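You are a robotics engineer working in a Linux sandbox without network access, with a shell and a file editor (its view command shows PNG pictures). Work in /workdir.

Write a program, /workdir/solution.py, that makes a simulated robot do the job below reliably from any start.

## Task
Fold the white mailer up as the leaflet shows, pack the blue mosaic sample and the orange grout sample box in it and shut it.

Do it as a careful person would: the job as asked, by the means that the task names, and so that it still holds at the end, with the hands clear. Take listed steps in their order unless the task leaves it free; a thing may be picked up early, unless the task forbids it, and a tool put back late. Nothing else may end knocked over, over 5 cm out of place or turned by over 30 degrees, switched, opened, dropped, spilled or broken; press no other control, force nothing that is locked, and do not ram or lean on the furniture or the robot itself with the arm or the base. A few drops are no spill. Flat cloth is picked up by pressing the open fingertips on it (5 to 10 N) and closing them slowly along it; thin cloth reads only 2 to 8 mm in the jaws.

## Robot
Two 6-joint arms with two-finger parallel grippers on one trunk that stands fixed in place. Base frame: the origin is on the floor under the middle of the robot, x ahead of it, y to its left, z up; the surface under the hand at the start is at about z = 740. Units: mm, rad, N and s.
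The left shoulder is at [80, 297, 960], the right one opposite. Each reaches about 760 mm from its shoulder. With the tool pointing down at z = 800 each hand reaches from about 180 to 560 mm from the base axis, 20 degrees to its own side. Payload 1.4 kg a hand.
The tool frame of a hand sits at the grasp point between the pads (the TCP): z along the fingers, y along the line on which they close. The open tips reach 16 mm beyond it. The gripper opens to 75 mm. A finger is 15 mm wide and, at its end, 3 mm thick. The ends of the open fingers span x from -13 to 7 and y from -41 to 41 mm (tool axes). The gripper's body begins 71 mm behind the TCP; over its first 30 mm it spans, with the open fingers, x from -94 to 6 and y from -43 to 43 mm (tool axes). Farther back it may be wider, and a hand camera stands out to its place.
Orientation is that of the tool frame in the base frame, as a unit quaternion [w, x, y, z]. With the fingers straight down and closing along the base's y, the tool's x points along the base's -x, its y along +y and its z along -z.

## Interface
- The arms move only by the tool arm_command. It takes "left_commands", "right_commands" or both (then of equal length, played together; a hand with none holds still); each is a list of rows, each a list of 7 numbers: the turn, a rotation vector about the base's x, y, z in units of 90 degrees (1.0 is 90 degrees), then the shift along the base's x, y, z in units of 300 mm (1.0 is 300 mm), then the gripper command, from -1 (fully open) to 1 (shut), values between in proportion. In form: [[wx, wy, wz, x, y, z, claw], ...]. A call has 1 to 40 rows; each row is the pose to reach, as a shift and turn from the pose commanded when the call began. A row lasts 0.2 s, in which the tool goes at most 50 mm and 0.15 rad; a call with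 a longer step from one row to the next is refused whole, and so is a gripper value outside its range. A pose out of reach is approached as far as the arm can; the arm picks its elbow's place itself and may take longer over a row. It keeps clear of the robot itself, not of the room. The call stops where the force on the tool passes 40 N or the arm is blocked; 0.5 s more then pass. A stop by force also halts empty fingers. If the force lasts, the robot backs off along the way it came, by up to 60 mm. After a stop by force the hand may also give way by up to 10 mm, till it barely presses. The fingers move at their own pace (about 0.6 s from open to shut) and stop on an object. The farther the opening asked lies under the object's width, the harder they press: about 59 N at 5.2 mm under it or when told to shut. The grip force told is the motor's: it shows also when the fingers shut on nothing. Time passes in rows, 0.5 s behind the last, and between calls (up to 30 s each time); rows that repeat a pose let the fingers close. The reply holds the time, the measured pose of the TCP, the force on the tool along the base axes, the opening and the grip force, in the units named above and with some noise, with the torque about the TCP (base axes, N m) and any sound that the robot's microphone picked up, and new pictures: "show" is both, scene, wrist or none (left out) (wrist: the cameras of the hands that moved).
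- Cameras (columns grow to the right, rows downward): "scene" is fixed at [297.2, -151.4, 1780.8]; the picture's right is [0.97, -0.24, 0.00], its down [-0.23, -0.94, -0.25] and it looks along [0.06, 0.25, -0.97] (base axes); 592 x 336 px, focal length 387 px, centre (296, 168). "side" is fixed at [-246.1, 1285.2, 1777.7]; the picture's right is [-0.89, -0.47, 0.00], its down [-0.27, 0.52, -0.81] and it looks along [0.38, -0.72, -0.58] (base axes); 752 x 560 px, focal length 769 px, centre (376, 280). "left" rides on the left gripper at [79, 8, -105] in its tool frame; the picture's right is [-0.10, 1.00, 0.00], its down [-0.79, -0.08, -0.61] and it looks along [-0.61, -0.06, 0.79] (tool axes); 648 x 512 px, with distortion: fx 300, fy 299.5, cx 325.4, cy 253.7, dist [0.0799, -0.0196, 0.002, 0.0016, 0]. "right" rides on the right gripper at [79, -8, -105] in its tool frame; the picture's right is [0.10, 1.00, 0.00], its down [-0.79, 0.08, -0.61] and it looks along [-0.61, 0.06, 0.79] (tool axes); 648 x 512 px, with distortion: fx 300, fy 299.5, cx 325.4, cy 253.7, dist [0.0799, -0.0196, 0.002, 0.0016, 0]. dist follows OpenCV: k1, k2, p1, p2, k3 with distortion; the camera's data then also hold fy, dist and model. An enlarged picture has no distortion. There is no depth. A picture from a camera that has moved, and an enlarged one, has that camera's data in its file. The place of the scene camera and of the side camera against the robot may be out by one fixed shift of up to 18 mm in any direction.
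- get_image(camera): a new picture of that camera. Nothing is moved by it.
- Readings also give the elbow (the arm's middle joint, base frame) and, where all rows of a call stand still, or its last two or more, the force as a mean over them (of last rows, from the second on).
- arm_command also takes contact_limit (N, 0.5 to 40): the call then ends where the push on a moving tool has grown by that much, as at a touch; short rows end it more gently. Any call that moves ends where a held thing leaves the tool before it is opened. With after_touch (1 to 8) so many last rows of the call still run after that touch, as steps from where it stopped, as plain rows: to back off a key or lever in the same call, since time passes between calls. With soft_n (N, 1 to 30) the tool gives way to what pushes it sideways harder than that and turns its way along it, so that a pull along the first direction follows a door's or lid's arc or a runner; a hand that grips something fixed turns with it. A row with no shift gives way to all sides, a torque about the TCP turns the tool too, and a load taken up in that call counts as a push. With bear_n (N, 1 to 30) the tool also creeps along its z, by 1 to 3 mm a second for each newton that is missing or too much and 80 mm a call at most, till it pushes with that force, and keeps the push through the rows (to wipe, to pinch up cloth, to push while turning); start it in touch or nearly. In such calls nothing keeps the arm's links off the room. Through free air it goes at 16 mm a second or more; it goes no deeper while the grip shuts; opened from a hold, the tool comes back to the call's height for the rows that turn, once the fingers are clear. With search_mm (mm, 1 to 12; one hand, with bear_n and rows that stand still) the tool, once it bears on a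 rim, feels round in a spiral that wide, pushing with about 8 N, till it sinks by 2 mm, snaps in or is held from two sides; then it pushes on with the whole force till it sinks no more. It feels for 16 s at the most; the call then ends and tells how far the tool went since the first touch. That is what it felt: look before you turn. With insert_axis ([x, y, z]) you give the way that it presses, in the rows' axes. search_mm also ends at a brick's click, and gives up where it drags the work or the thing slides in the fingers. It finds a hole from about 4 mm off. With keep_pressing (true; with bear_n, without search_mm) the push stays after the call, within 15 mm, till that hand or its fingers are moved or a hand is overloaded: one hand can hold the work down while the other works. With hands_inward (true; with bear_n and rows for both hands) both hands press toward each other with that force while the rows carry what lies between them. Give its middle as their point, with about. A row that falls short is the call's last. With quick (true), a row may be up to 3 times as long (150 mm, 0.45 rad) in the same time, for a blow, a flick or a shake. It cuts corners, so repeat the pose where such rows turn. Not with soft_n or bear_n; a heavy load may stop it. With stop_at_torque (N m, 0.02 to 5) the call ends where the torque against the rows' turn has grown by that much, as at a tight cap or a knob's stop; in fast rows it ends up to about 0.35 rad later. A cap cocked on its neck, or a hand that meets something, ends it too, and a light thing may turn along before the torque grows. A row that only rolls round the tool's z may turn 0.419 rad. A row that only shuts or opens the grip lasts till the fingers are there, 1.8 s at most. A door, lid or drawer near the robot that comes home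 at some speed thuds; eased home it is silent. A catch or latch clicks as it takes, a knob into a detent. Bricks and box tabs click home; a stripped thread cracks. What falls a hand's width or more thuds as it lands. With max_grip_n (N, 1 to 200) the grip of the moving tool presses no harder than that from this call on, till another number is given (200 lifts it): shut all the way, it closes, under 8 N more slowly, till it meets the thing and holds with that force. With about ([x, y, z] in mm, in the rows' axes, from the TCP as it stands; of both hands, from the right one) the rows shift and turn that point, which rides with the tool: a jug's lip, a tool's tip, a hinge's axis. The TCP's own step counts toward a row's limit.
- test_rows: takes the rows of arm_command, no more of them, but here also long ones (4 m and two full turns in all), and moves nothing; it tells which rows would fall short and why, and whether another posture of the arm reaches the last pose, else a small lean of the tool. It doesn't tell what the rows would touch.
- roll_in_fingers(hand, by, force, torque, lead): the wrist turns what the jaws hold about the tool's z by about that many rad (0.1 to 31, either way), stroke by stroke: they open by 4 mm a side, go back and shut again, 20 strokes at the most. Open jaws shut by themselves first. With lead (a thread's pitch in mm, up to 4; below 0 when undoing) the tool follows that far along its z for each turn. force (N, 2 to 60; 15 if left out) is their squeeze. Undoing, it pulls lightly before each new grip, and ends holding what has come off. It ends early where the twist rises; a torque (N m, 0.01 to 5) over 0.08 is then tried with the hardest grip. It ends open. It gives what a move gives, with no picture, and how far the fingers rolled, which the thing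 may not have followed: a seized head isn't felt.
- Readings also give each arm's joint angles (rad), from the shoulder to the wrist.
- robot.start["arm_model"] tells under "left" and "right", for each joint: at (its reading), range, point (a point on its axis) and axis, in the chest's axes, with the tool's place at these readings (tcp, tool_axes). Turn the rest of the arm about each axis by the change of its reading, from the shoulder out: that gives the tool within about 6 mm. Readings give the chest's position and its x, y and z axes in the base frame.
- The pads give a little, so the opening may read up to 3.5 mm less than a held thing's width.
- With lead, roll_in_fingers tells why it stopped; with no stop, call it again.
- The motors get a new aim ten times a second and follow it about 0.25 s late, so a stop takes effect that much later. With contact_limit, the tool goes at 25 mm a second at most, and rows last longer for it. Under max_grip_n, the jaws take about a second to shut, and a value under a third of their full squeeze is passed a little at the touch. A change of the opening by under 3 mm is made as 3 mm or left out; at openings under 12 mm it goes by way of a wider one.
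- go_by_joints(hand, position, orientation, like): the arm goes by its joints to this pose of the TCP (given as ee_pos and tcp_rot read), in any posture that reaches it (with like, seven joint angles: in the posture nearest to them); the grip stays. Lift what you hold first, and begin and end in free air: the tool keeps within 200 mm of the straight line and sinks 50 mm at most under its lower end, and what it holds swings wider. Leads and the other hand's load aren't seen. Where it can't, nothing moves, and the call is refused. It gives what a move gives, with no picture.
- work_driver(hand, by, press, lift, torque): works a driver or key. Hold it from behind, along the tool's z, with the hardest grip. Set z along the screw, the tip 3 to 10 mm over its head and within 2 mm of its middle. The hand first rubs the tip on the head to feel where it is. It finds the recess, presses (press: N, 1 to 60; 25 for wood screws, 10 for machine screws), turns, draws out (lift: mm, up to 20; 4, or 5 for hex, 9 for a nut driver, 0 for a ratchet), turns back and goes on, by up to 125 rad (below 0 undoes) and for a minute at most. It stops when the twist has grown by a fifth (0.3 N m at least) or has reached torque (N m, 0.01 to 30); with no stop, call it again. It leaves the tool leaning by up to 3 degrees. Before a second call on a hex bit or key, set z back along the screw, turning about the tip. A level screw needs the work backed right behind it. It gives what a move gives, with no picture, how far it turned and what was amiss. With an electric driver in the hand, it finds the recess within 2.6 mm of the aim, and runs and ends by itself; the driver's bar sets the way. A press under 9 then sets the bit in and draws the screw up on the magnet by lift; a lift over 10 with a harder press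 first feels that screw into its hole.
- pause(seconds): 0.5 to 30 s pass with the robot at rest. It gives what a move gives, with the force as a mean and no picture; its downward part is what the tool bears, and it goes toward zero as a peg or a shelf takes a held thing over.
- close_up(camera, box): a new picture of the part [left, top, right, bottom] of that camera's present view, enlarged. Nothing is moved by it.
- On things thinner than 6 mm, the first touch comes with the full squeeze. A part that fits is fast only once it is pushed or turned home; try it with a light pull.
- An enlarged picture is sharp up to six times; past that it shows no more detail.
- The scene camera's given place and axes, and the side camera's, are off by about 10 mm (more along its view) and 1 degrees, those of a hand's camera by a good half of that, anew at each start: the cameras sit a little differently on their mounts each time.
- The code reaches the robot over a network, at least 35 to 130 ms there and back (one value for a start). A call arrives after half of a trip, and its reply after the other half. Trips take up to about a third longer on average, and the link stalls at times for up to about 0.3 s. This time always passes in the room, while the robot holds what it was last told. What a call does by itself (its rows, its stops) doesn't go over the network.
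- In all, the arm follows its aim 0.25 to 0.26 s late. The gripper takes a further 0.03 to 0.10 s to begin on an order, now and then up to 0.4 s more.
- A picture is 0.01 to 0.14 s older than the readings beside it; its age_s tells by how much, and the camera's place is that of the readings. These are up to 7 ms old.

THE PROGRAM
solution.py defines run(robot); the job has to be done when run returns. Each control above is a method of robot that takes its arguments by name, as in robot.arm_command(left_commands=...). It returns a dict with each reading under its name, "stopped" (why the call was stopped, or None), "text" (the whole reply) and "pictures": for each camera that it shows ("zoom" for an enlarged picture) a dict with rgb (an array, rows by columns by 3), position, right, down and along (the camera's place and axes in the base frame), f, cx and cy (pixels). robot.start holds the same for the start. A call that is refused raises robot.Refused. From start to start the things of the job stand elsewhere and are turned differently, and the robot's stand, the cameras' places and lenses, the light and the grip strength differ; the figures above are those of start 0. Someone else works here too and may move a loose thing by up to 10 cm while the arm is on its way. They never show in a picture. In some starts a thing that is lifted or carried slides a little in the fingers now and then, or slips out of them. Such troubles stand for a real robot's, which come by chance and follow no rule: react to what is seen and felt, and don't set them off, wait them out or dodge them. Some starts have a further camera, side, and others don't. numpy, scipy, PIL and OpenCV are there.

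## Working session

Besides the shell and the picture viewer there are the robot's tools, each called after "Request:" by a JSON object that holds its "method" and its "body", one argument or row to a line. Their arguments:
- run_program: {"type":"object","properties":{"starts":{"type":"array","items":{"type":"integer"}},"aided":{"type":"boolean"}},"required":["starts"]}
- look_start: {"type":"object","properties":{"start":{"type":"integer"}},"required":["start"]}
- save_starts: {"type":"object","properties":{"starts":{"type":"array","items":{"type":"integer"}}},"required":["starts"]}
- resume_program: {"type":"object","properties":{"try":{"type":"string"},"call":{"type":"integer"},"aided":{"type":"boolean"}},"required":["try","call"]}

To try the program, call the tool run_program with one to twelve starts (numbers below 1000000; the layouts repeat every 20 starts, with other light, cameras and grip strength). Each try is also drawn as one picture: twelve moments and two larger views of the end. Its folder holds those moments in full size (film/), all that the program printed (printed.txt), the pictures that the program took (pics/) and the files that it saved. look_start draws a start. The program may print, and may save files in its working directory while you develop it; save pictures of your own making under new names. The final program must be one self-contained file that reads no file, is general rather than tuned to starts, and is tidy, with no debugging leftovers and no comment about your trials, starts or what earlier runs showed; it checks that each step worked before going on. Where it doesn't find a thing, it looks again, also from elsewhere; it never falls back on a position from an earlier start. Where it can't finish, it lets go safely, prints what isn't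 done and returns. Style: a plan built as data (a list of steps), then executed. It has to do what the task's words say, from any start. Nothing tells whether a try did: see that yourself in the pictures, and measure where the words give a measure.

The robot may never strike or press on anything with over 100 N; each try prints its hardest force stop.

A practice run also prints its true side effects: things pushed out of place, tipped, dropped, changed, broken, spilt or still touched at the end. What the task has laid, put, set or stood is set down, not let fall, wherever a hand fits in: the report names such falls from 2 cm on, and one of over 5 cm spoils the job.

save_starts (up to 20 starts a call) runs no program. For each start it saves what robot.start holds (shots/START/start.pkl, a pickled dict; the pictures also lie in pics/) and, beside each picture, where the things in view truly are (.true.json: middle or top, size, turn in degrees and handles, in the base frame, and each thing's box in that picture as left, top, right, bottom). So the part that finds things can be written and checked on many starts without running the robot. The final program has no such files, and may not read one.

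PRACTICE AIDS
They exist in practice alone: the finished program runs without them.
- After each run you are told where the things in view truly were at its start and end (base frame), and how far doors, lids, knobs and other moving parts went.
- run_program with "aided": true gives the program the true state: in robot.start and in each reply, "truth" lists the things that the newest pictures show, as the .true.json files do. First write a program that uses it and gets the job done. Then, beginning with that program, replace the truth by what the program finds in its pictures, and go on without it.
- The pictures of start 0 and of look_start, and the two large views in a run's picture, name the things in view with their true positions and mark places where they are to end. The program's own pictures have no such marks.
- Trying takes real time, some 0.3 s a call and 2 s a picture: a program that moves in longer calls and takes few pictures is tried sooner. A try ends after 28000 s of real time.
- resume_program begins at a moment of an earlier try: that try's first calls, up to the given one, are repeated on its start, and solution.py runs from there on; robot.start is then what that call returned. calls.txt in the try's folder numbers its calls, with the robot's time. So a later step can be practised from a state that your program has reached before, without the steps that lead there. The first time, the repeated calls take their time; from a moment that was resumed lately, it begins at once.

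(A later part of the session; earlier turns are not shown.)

```bash
cd /workdir/dev; cat folds.py
```

```text
# ---------------------------------------------------------------- folding

FLIPS = (1, -1)
PIN = 12.0


def jaw(crease, roll, inner, gap):
    """The middle of the fingertips when the one on the crease's inner side stands at inner."""
    return inner + crease.ray(roll) * gap / 2


def pinch_ear(bench, side, wall):
    """Lifts the wall's ear off the table: one fingertip pins the card, the other bears on the ear's edge."""
    name, along, slant, top = "%s %s ear" % (side, wall), 90 * SIGN[wall], -2.5, 34
    hand, crease, behind = bench.hands[side], Crease(bench.mailer, name), (-3, -1.5, -4.5)[bench.attempt % 3]
    if bench.mailer.angles[name] > 9:
        return
    lean, flip = bench.choose(side, product((0, -10, 10, -20, 20), FLIPS), lambda lean, flip: [
        (jaw(crease, a, crease.at(along, -3, 0, 3), 66), crease.axes(a, lean, flip), 66, bench.mailer) for a in (slant, top)], PANELS)

    def stop(inner, roll, gap, jaws=None, pin=0.0, rest=0.0, pull=0.0):
        half = crease.ray(roll) * gap / 2
        return inner + half, crease.axes(roll, lean, flip), jaws, wrench((-half, pin * DOWN), (half, rest * DOWN - pull * crease.out))

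    def inner():
        return hand.pose()[0] - crease.ray(slant) * hand.gap / 2

    bench.approach(side, *stop(crease.at(along, behind, 0, 45), slant, 66)[:2], 66, max_grip_n=200)
    crease = Crease(bench.mailer, name)
    bench.go(side, stop(crease.at(along, behind, 0, 9), slant, 66))
    bench.settle(side, within=0.8)
    if not bench.touch(side, DOWN, 15, 4):
        raise Trouble("the blank was not felt")
    bench.go(side, stop(inner(), slant, 66, None, 22, 3))
    while hand.grip < 2 and hand.jaws > 55:
        bench.go(side, (None, None, hand.jaws - 3.2), rest=3)
    bench.go(side, (None, None, None, stop(inner(), slant, 62, None, 24, 2, 6)[3]))
    if hand.grip < 10:
        bench.go(side, (None, None, hand.jaws - 3.2), rest=3)
    bench.note("squeeze", side)  #dev
    pivot = inner()
    bench.go(side, *[stop(pivot, a, hand.gap, None, 22, -0.5, 6) for a in range(1, top + 1, 3)], turn=1.6)
    bench.note("rolled", side)  #dev
    bench.wait(3)
    bench.let_go(side, WIDE, 40 * crease.ray(top + 60))
    bench.look({name: 17})
    if bench.mailer.angles[name] < 9:
        raise Trouble("the ear did not come up")


def raise_wall(bench, side, wall, top, place):
    """Takes the raised ear by its edges and turns the wall up with it; on the way the blank slides to place."""
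    pinch_ear(bench, side, wall)
    hand, along, slant, start = bench.hands[side], 127 * SIGN[side], -3.0, bench.mailer
    now, far = max(0, start.angles[wall]), max(0, place[0] - start.place[0]) * (wall == "back")
    carry = 22 + far / 7
    share = [(slant, 0), (12, 0), (22, 0.3 if far > 40 else 0), (carry + 1, 1), (top, 1)]
    course = [(a, np.interp(a, *zip(*share))) for a in np.arange(slant, 22, 4)]
    course += [(np.interp(t, [s for _, s in share[2:4]], [22, carry + 1]), t) for t in np.linspace(share[2][1], 1, 8)]
    course += [(a, 1) for a in np.linspace(carry + 1, top, 8)[1:]]
    course = [(now + slant, 0)] + [(a, t) for a, t in course if a > now + slant + 1]

    def stage(roll, t):
        mailer = start.but({wall: roll - slant}, place=start.place + t * (place - start.place))
        return Crease(mailer, wall), mailer

    def poses(lean, flip):
        for roll, t in course[::-4] + course[:1]:
            crease, mailer = stage(roll, t)
            yield crease.at(along, 33, roll - slant, 3), crease.axes(roll, lean, flip), 56, mailer

    lean, flip = bench.choose(side, product((0, 10, -10, 20, -20), FLIPS), poses,
                              (wall, "%s %s ear" % (side, wall), side + " outer", side + " wing"))
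    crease = Crease(start, wall)
    bench.approach(side, crease.at(along, 32, now, 55), crease.axes(now + slant, lean, flip), 70)
    start, crease = bench.mailer, Crease(bench.mailer, wall)
    bench.go(side, (crease.at(along, 32, now, 9), crease.axes(now + slant, lean, flip)))
    bench.settle(side)
    if not bench.touch(side, -crease.ray(now + 90), 15, 4):
        raise Trouble("the blank was not felt")
    height = (hand.pose()[0] - crease.origin) @ crease.ray(now + 90)
    bench.go(side, (crease.at(along, 32.5, now, height), crease.axes(now + slant, lean, flip), 0, 3 * DOWN), rest=3, max_grip_n=50)
    bench.note("edge grip", side)  #dev
    if not 51 < hand.gap < 58.5:
        raise Trouble("the ear is not between the fingers")
    radius, height = ((hand.pose()[0] - crease.origin) @ crease.ray(now + a) for a in (0, 90))
    stops = []
    for roll, t in course[1:]:
        crease, _ = stage(roll, t)
        stops.append((crease.at(along, radius, roll - slant, height), crease.axes(roll, lean, flip), None,
                      wrench((-30 * crease.ray(roll), (1.5 + 4 * max(0, roll - carry) / 40) * DOWN))))
    bench.go(side, *stops, step=8, turn=3)
    bench.settle(side, within=2)
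    bench.note("raised", side)  #dev
    bench.mailer = stage(top, 1)[1]
    bench.look({wall: top + 2}, 12)
    if bench.mailer.angles[wall] < 0.8 * top:
        raise Trouble("the %s wall did not come up" % wall)


def stand_off(bench, side):
    """The hand lets go of what it may hold and backs off a little."""
    hand = bench.hands[side]
    if not hand.is_free():
        bench.let_go(side, min(hand.gap + 20, WIDE), 50 * unit(0.25 * UP - hand.pose()[1][:, 2]))
    bench.forget(side)


def pin_floor(bench, side):
    """Holds the floor down with the fingertips."""
    mailer = bench.mailer
    spot = mailer.at(-25, 10, CARD)
    option = bench.choose(side, product((-25, -15, -35), (15, 30), (180, 225)), lambda *option: [
        (spot, mailer.axes(*option), 0, mailer.but({"back": a})) for a in (mailer.angles["back"], 108)], ("floor",))
    bench.fly(side, spot + 40 * UP, mailer.axes(*option), 0)
    bench.go(side, (spot + 5 * UP,), (spot, None, None, 15 * DOWN), step=20)


WING_GRIPS = [(-106, 103, -69), (-106, 96, -74), (-100, 112, -79), (-100, 103, -74), (-108, 110, -72), (-100, 100, -72)]


def bend_back_wall(bench, side):
    """Takes the lid by its wing and bends the back wall so far over that it stands upright by itself afterwards."""
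    hand, helper, now = bench.hands[side], OTHER[side], bench.mailer.angles["back"]
    crease = Crease(bench.mailer, "back")
    along, radius, lean = bench.choose(side, WING_GRIPS, lambda along, radius, lean: [
        (crease.at(along, radius, a), crease.axes(a - 90, lean, -1), CARD, bench.mailer.but({"back": a})) for a in (now, 149)],
        ("lid", "right wing"), 14)
    tip, R = crease.at(along, radius, now), crease.axes(now - 90, lean, -1)
    bench.fly(side, tip - 62 * R[:, 2], R, 34)
    bench.go(side, (tip,), step=20)
    bench.settle(side)
    bench.go(side, (None, None, 0), rest=3, max_grip_n=200)
    bench.note("wing grip", side)  #dev
    if hand.gap < 1:
        raise Trouble("the wing is not between the fingers")
    along, *way = crease.locate(hand.pose()[0])
    radius = math.hypot(*way)
    stand_off(bench, helper)
    pin_floor(bench, helper)
    bench.look({"back": now - 3}, 8)
    crease = Crease(bench.mailer, "back")

    def stop(angle, torque, lid=0):
        hinge, across = crease.at(-90, 63, angle), torque / 63
        tip = crease.at(along, 63, angle) + (radius - 63) * crease.ray(angle + lid)
        down = np.interp(angle, (70, 95, 110, 130, 150), (1, 6, 2 * across, 0.9 * across, 0.45 * across))
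        return tip, crease.axes(angle + lid - 90, lean, -1), None, wrench((hinge - tip, across * crease.ray(angle + 90) - down * crease.ray(angle)))

    def bending(angle):
        return 1.75 * angle + 75 + 38 * max(0, angle - 136)

    def bend(*angles):
        bench.go(side, *[stop(a, bending(a)) for a in angles if a > min(now, 100)], step=10, turn=4)

    bend(62, 75, 90, 104)
    bench.let_go(helper, 0, bench.mailer.way(-50, 130, 60))
    bench.park(helper)
    bend(115, 127, 138)
    with suppress(Trouble):
        bend(144, *[149] * 28, 141)
    bench.truth("held", ["scene"])  #dev
    bench.go(side, *[stop(a, 4.4 * (a - 88), -5 * (a < 95)) for a in range(140, 89, -10)], step=10, turn=4)
    bench.note("back", side); bench.truth("", ["scene"])  #dev
    bench.let_go(side, 30, -62 * hand.pose()[1][:, 2])
    bench.mailer = bench.mailer.but({"left back ear": -18, "right back ear": -18})
    bench.look({"back": 87, "lid": -2}, 6)
    if bench.mailer.angles["back"] < 79:
        raise Trouble("the back wall does not stay up")


def take_wall(bench, side, place=None):
    """Takes the front wall over by its faces and stands it upright, with the floor at place."""
    hand, mailer = bench.hands[side], bench.mailer
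    crease, now = Crease(mailer, "front"), mailer.angles["front"]
    along, lean, flip = bench.choose(side, product((-68, -62), (-40, -30, -50), FLIPS), lambda along, lean, flip: [
        (crease.at(along, 36, a) - back * crease.axes(a - 90, lean, flip)[:, 2], crease.axes(a - 90, lean, flip), jaws, mailer.but({"front": a}))
        for a, jaws, back in [(now, 28, 0), (now, 28, 50), (90, CARD, 0)]], ("front", "right front ear"), 11)
    tip, R = crease.at(along, 36, now), crease.axes(now - 90, lean, flip)
    bench.fly(side, tip - 50 * R[:, 2], R, 28)
    bench.go(side, (tip,), step=20)
    bench.settle(side)
    bench.go(side, (None, None, 0), rest=3, max_grip_n=50)
    bench.note("face grip", side)  #dev
    if hand.gap < 1:
        raise Trouble("the front wall is not between the fingers")
    tip, R = hand.goal = hand.pose()
    now = crease.angle_of(R[:, 1] * np.sign(R[:, 1] @ crease.ray(now + 90))) - 90
    shift = -(tip - crease.origin) @ crease.ray(now + 90) / sind(now)
    bench.mailer = mailer.but({"front": now}, place=mailer.place + shift * crease.out * (1, 1, 0))
    bench.carry(side, "front")
    bench.go(side, bench.holding(bench.mailer, 3))
    stand_off(bench, OTHER[side])
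    bench.note("taken %.0f shift %.1f" % (now, shift), side)  #dev
    slide(bench, side, place or bench.mailer.place, 89)


def slide(bench, side, place, angle=None):
    """Slides the floor to place while the held front wall turns to that angle; then bears down so that the floor stays there."""
    start = bench.feel()
    hand, first = bench.hands[side], start.angles["front"]
    stages = [start.but({"front": first + t * ((angle or first) - first)}, place=start.place + t * (place - start.place)) for t in np.linspace(0, 1, 9)]
    bench.go(side, *[bench.holding(stage, 3) for stage in stages], step=12, turn=4)
    bench.settle(side, within=2)
    for _ in range(3):
        height = hand.pose()[0][2]
        hand.goal, hand.way = (hand.pose()[0], hand.goal[1]), np.zeros(6)
        bench.go(side, (None, None, None, bench.holding(stages[-1], PIN)[3]))
        if hand.pose()[0][2] > height - 1.5:
            break
    hand.goal = hand.pose()[0], hand.goal[1]
    bench.note("pinned", side)  #dev
    bench.look()
    if hand.gap < 1 or np.linalg.norm((bench.mailer.place - place) * (1, 1, 2)) > 30:
        raise Trouble("the mailer did not slide along")


def tip_on(mailer, name, along, radius, R):
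    """Where the shut fingertips stand when they touch the panel's outer face there."""
    crease, angle = Crease(mailer, name), mailer.angles[name]
    way, balls = crease.ray(angle + 90), fingers(0)
    balls = balls[balls[:, 2] > -5]
    return crease.at(along, radius, angle, -CARD / 2) - way * (balls[:, :3] @ R.T @ way + balls[:, 3]).max()


def folding(mailer, name, lever):
    """The force that folds the panel on, at that distance from its crease."""
    crease, angle = Crease(mailer, name), mailer.angles[name]
    return crease.ray(angle + 90) * crease.stiffness * (0.4 * max(angle, 0) + 17) / lever


EAR_LEANS = {"left back ear": {0: (-10, 32, 247), 105: (-15, 30, 247), 150: (-42, 30, 247)},
             "left front ear": {0: (12, 30, 265)},
             "right back ear": {0: (5, -58, 190), 105: (-45, -45, 135), 145: (-45, -30, 112)},
             "right front ear": {0: (-25, -45, 270), 105: (0, -45, 247), 145: (0, -32, 228)}}


def fold_ear(bench, side, wall):
    """Pushes an ear in by its foot, so far that it springs back only to square."""
    mailer, name = bench.feel(), "%s %s ear" % (side, wall)
    first, leans = mailer.angles[name], EAR_LEANS[name]

    def stop(angle, *change):
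        stage = mailer.but({name: angle})
        R = mailer.axes(*[np.interp(angle, list(leans), lean) + c for lean, c in zip(zip(*leans.values()), change)])
        height = np.interp(angle, (0, 95, 150), (17, 27, 14))
        return tip_on(stage, name, SIGN[wall] * (64 + height), 42, R), R, 0, folding(stage, name, 42), stage

    def entry(*change):
        tip, R = stop(first, *change)[:2]
        tip = tip - 11 * Crease(mailer, name).ray(first + 90)
        return tip - 50 * R[:, 2], tip, R

    angles = [first + 10] + [a for a in (35, 60, 85, 105, 122, 138, 150, 155) if a > first + 15]
    change = bench.choose(side, product((0, 7, -7), (0, 7, -7), (0, 12, -12)), lambda *change: [
        (tip, R, 0, stage) for tip, R, _, _, stage in (stop(a, *change) for a in angles[::-1])]
        + [(tip, entry(*change)[2], 0, mailer) for tip in entry(*change)[:2]], (name,), 14)
    above, behind, R = entry(*change)
    bench.fly(side, above, R, 0)
    bench.go(side, (behind,), step=20, rest=0)
    bench.track(side, [stop(a, *change)[:4] for a in angles], 2, step=12)
    bench.truth("ear", ["scene"])  #dev
    bench.wait(5)
    bench.go(side, *[(*stop(a, *change)[:3], NO_PUSH) for a in (135, 115, 95)], step=12, rest=0)
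    bench.let_go(side, 0, -75 * stop(95, *change)[1][:, 2])
    bench.look({name: 91, "back": 82} if name == "left back ear" else {name: 91})
    if bench.mailer.angles[name] < 72:
        raise Trouble("the %s does not stay in" % name)


def stand_back_wall(bench, side):
    """Presses the folded back ear down by its top edge, which draws the back wall upright."""
    name, mailer = side + " back ear", bench.feel()
    first, last = (Crease(mailer.but({"back": a}), name).at(123, 28, mailer.angles[name]) for a in (mailer.angles["back"], 93))
    R = mailer.axes(*bench.choose(side, product((-20, -27), (0, 8), (270, 260)), lambda *option: [
        (last, mailer.axes(*option), 0, mailer.but({"back": 93}))], (name,), 14))
    bench.fly(side, first + 25 * UP, R, 0)
    bench.go(side, (first + 4 * UP,), step=20)
    bench.settle(side)
    bench.go(side, (first, None, None, DOWN), (last, None, None, mailer.way(-1.2, 0, -3)), step=4, rest=2)
    bench.note("stood", side); bench.truth("stood", ["scene"])  #dev
    bench.let_go(side, 0, mailer.way(-12, 0, 40))
    bench.look({"back": 89})
    if bench.mailer.angles["back"] < 79:
        raise Trouble("the back wall does not stand upright")


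def roll_side(bench, side):
    """Gets under the tilted side and sweeps it up; then one finger backs the outer wall and the other rolls the inner wall in.

    A side that was rolled before and has sprung open is taken between the fingers at once."""
    holder, s = OTHER[side], SIGN[side]
    parts = outer, top, inner, *_ = [side + " " + name for name in ("outer", "top", "inner", "front ear", "back ear")]
    risen, curled = bench.mailer.angles[outer], min(bench.mailer.angles[top] + bench.mailer.angles[inner], 150)
    sprung = risen > 30 and curled > 75

    def stop(rise, curl, along, lean, flip):
        share = np.interp(curl, (0, 24, 111, 158, 180), (0, 12, 99, 99, 67))
        stage = bench.mailer.but({outer: rise, top: share, inner: curl - share}, tilt=0)
        crease = Crease(stage, outer)
        upper = Crease(stage, inner).at(along, np.interp(curl, (100, 150), (41, 47)), curl - share, -3.5)
        if curl < 50:
            roll, gap, backing = -56, np.interp(rise, (30, 80), (0, 70)), 0
            force = unit(folding(stage, inner, 1)) * np.linalg.norm(folding(stage, outer, 100))
        else:
            out, up = ((upper - crease.origin) @ crease.ray(a) for a in (rise - 90, rise))
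            roll = np.interp(curl, (125, 155, 180), (0, 9, 5)) - math.degrees(math.atan2(max(0, up - 38), 3 - out))
            gap = (3 - out) / cosd(roll) + max(0, sind(roll)) * (64 - up) - CARD
            force = unit(folding(stage, inner, 1)) * np.interp(curl, (50, 110, 160), (1.8, 3.3, 3.8))
            roll, backing = roll + rise - 90, np.interp(curl, (50, 140), (1.5, 3.5))
        half = crease.ray(roll) * (gap + CARD) / 2
        push = wrench((-half, force), (half, -backing * crease.ray(rise - 90)))
        return upper + half, crease.axes(roll, lean, flip), gap, push, stage

    def entry(along, lean, flip):
        if sprung:
            tip, R, gap, _, _ = stop(risen, curled, along, lean, flip)
            return [(tip - back * R[:, 2], R, min(gap + 20, WIDE)) for back in (60, 0)]
        return [(Crease(flat, outer).at(along, out, 0, up), Crease(flat, outer).axes(-56, lean, flip), 0)
                for out, up in ((160, 60), (140, 37), (99, 35))]

    course = [(rise, curled if sprung else 0.3 * rise) for rise in (28, 41, 54, 66, 78, 90) if rise > risen or rise == 90]
    course += [(90, curl) for curl in (40, 55, 70, 85, 100, 115, 130, 145, 158) if curl > course[-1][1]]
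    flat, tilt = bench.feel(), 0 if risen > 20 else 13 * s
    bench.go(holder, bench.holding(flat), bench.holding(flat.but(tilt=tilt)), step=5, turn=2)
    bench.settle(holder)
    flat = bench.feel()
    option = bench.choose(side, product((-8, -2), (-29, -33, -36), (s,)), lambda *option: [(*pose, flat) for pose in entry(*option)] + [
        (tip, R, gap, stage) for tip, R, gap, _, stage in (stop(*key, *option) for key in course[::-2])], parts, 14)
    bench.mailer = flat.but(tilt=tilt)
    bench.fly(side, *entry(*option)[0])
    bench.go(side, *entry(*option)[1:], step=12, rest=0)
    bench.truth("under", ["scene"])  #dev
    bench.mailer = flat
    bench.move({holder: [bench.holding(flat), bench.holding(flat, PIN)], side: [(None, None, None, UP)]}, step=5, turn=2)
    bench.feel()
    bench.track(side, [stop(*key, *option)[:4] for key in course], 2, step=12)
    tip, R, _, _, stage = stop(90, 180, *option)
    bench.mailer = stage.but({top: 69, inner: 111})
    bench.go(side, (tip, R, 0, NO_PUSH), step=20, rest=5, max_grip_n=20)
    clamp(bench, side, (200, 200), 11.5)


def clamp(bench, side, forces, width):
    """Squeezes the rolled wall, harder each time, till its foot has slid home."""
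    for force in forces:
        bench.go(side, (None, None, 0), rest=6, max_grip_n=force)
        bench.note("clamp %d" % force, side); bench.truth("", ["scene"])  #dev
        if 5 < bench.hands[side].gap < width:
            return
    raise Trouble("the %s inner wall is not down" % side)


def seat_side(bench, side):
    """Presses the rolled wall down with the palm, while the jaws keep its tabs over their slots, till both tabs have clicked."""
    hand = bench.hands[side]
    crease = Crease(bench.mailer, side + " outer")

    def stop(along, height, lean=-47, force=0, jaws=None):
        push = wrench((48 * UP - 62 * crease.along, force * (DOWN + 0.25 * crease.along)))
        return crease.at(along, crease.locate(hand.pose()[0])[1], 0, height), crease.axes(0, lean, SIGN[side]), jaws, push

    def press(force, jaws=None):
        along, _, height = crease.locate(hand.pose()[0])
        bench.go(side, stop(np.clip(along, 18, 26), np.clip(height, 16, 22) - 1, -47, force, jaws), step=10, turn=4, rest=2)
        bench.note("press %d" % force, side); bench.truth("", ["scene"])  #dev

    def seat():
        bench.go(side, (None, None, 15, NO_PUSH), max_grip_n=200)
        bench.track(side, [stop(8, 28, -37), stop(17, 30, -44), stop(22, 28)], 4, step=10, turn=4)
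        bench.note("over", side)  #dev
        bench.go(side, stop(22, 19, -47, 5), step=3, rest=2)
        bench.note("palm", side); bench.truth("", ["scene"])  #dev
        if bench.clicks < 2:
            press(1)
            clamp(bench, side, (6, 20, 200), 10.5)
            for force in (10, 15, 20):
                press(force)
        for force in (19, 23, 26, 29):
            if bench.clicks < 2 or force < 25:
                press(force, 16)
        press(1)
        return bench.clicks >= 2

    for _ in range(4):
        with suppress(Halt):
            if seat():
                bench.mailer = bench.mailer.but({"front": 89, "back": 89, side + " top": 90, side + " inner": 90,
                                                 side + " front ear": 90, side + " back ear": 90})
                return
    raise Trouble("the %s tabs do not click" % side)


def note_side_grip(bench, side):
    """The jaws have squared that side wall; their readings tell where the mailer is."""
    bench.anchor(side)
    tip, R = bench.hands[side].goal
    across = R[:, 1] * np.sign(R[:, 1] @ bench.mailer.way(0, 1, 0))
    heading = math.degrees(math.atan2(-across[0], across[1]))
    foot = rz(heading) @ vec(bench.mailer.locate(tip)[0], SIGN[side] * 99.6, 0)
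    bench.mailer = bench.mailer.but(place=(*(tip - foot)[:2], heading))
    bench.carry(side, side + " outer")
    bench.note("holds", side); bench.truth("holds", ["scene"])  #dev


def straddle(bench, side):
    """Brings the open jaws down over a standing side wall; the wrist leans away from the lid."""
    def pose(lean, back):
        crease = Crease(bench.mailer, side + " outer")
        R = crease.axes(0, lean, SIGN[side])
        return crease.at(-3, -3.4, 0, 29) - back * R[:, 2], R, 36

    lean, = bench.choose(side, product((-32, -26, -18, -8)), lambda lean: [(*pose(lean, back), bench.mailer) for back in (0, 60)],
                         [side + " " + name for name in ("outer", "top", "inner", "front ear", "back ear")], 3)
    bench.approach(side, *pose(lean, 60))
    bench.go(side, pose(lean, 0), step=15)
    bench.settle(side)


def grip_side(bench, side):
    bench.go(side, (None, None, 0), rest=4, max_grip_n=200)
    if not 5 < bench.hands[side].gap < 13:
        raise Trouble("the %s wall is not between the fingers" % side)


def take_side(bench, side):
    """Takes a finished side wall from above."""
    straddle(bench, side)
    grip_side(bench, side)
    note_side_grip(bench, side)


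def fold_side(bench, side):
    """Folds a side wall up and over its ears and locks it; the hand stays astride it."""
    parts = [side + " " + name for name in ("outer", "top", "inner")]
    if not bench.attempt:
        bench.clicks = 0
    elif bench.clicks < 2:
        upright, *rivals = (dict(zip(parts, angles)) for angles in ((90, 70, 110), (52, 55, 64), (40, 55, 90), (40, 8, 15), (3, 2, 2)))
        for visits in ((1, 1), (0, 2)):
            bench.look(upright, 4, visits, rivals)
    if bench.mailer.angles[parts[0]] > 80:
        bench.mailer = bench.mailer.but(zip(parts, (90, 80, 100)))
        straddle(bench, side)
    else:
        roll_side(bench, side)
    seat_side(bench, side)


def shift_grip(bench, side, lean, height):
    """Grips the side wall that the jaws stand astride anew, with the wrist leaning away from the lid by that much."""
    hand, crease = bench.hands[side], Crease(bench.mailer, side + " outer")
    across = crease.locate(hand.pose()[0])[1]
    bench.go(side, (*hand.pose(), None, NO_PUSH), (None, None, 26), max_grip_n=200)
    bench.go(side, (crease.at(-4, across, 0, height), crease.axes(0, lean, SIGN[side])), step=10, turn=4)
    bench.settle(side, within=2)
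    grip_side(bench, side)


def hold_side(bench, side):
    """Leaves the mailer to the hand that has just folded that side; the other hand lets go."""
    if bench.attempt:
        straddle(bench, side)
    shift_grip(bench, side, -28, 25)
    release(bench, OTHER[side])
    note_side_grip(bench, side)


def lean_back(bench, side):
    """Holds the side wall so that the wrist is clear of the tuck flap's way."""
    shift_grip(bench, side, -38, 34)
    note_side_grip(bench, side)
    slide(bench, side, bench.mailer.place)


def release(bench, side):
    """Lets go of a wall and takes the hand out of the way."""
    hand = bench.hands[side]
    if not bench.is_parked(side):
        bench.go(side, (*hand.pose(), None, NO_PUSH), rest=0, max_grip_n=200)
        bench.let_go(side, 28, 80 * unit(0.7 * UP - hand.pose()[1][:, 2]))
    bench.forget(side)
```

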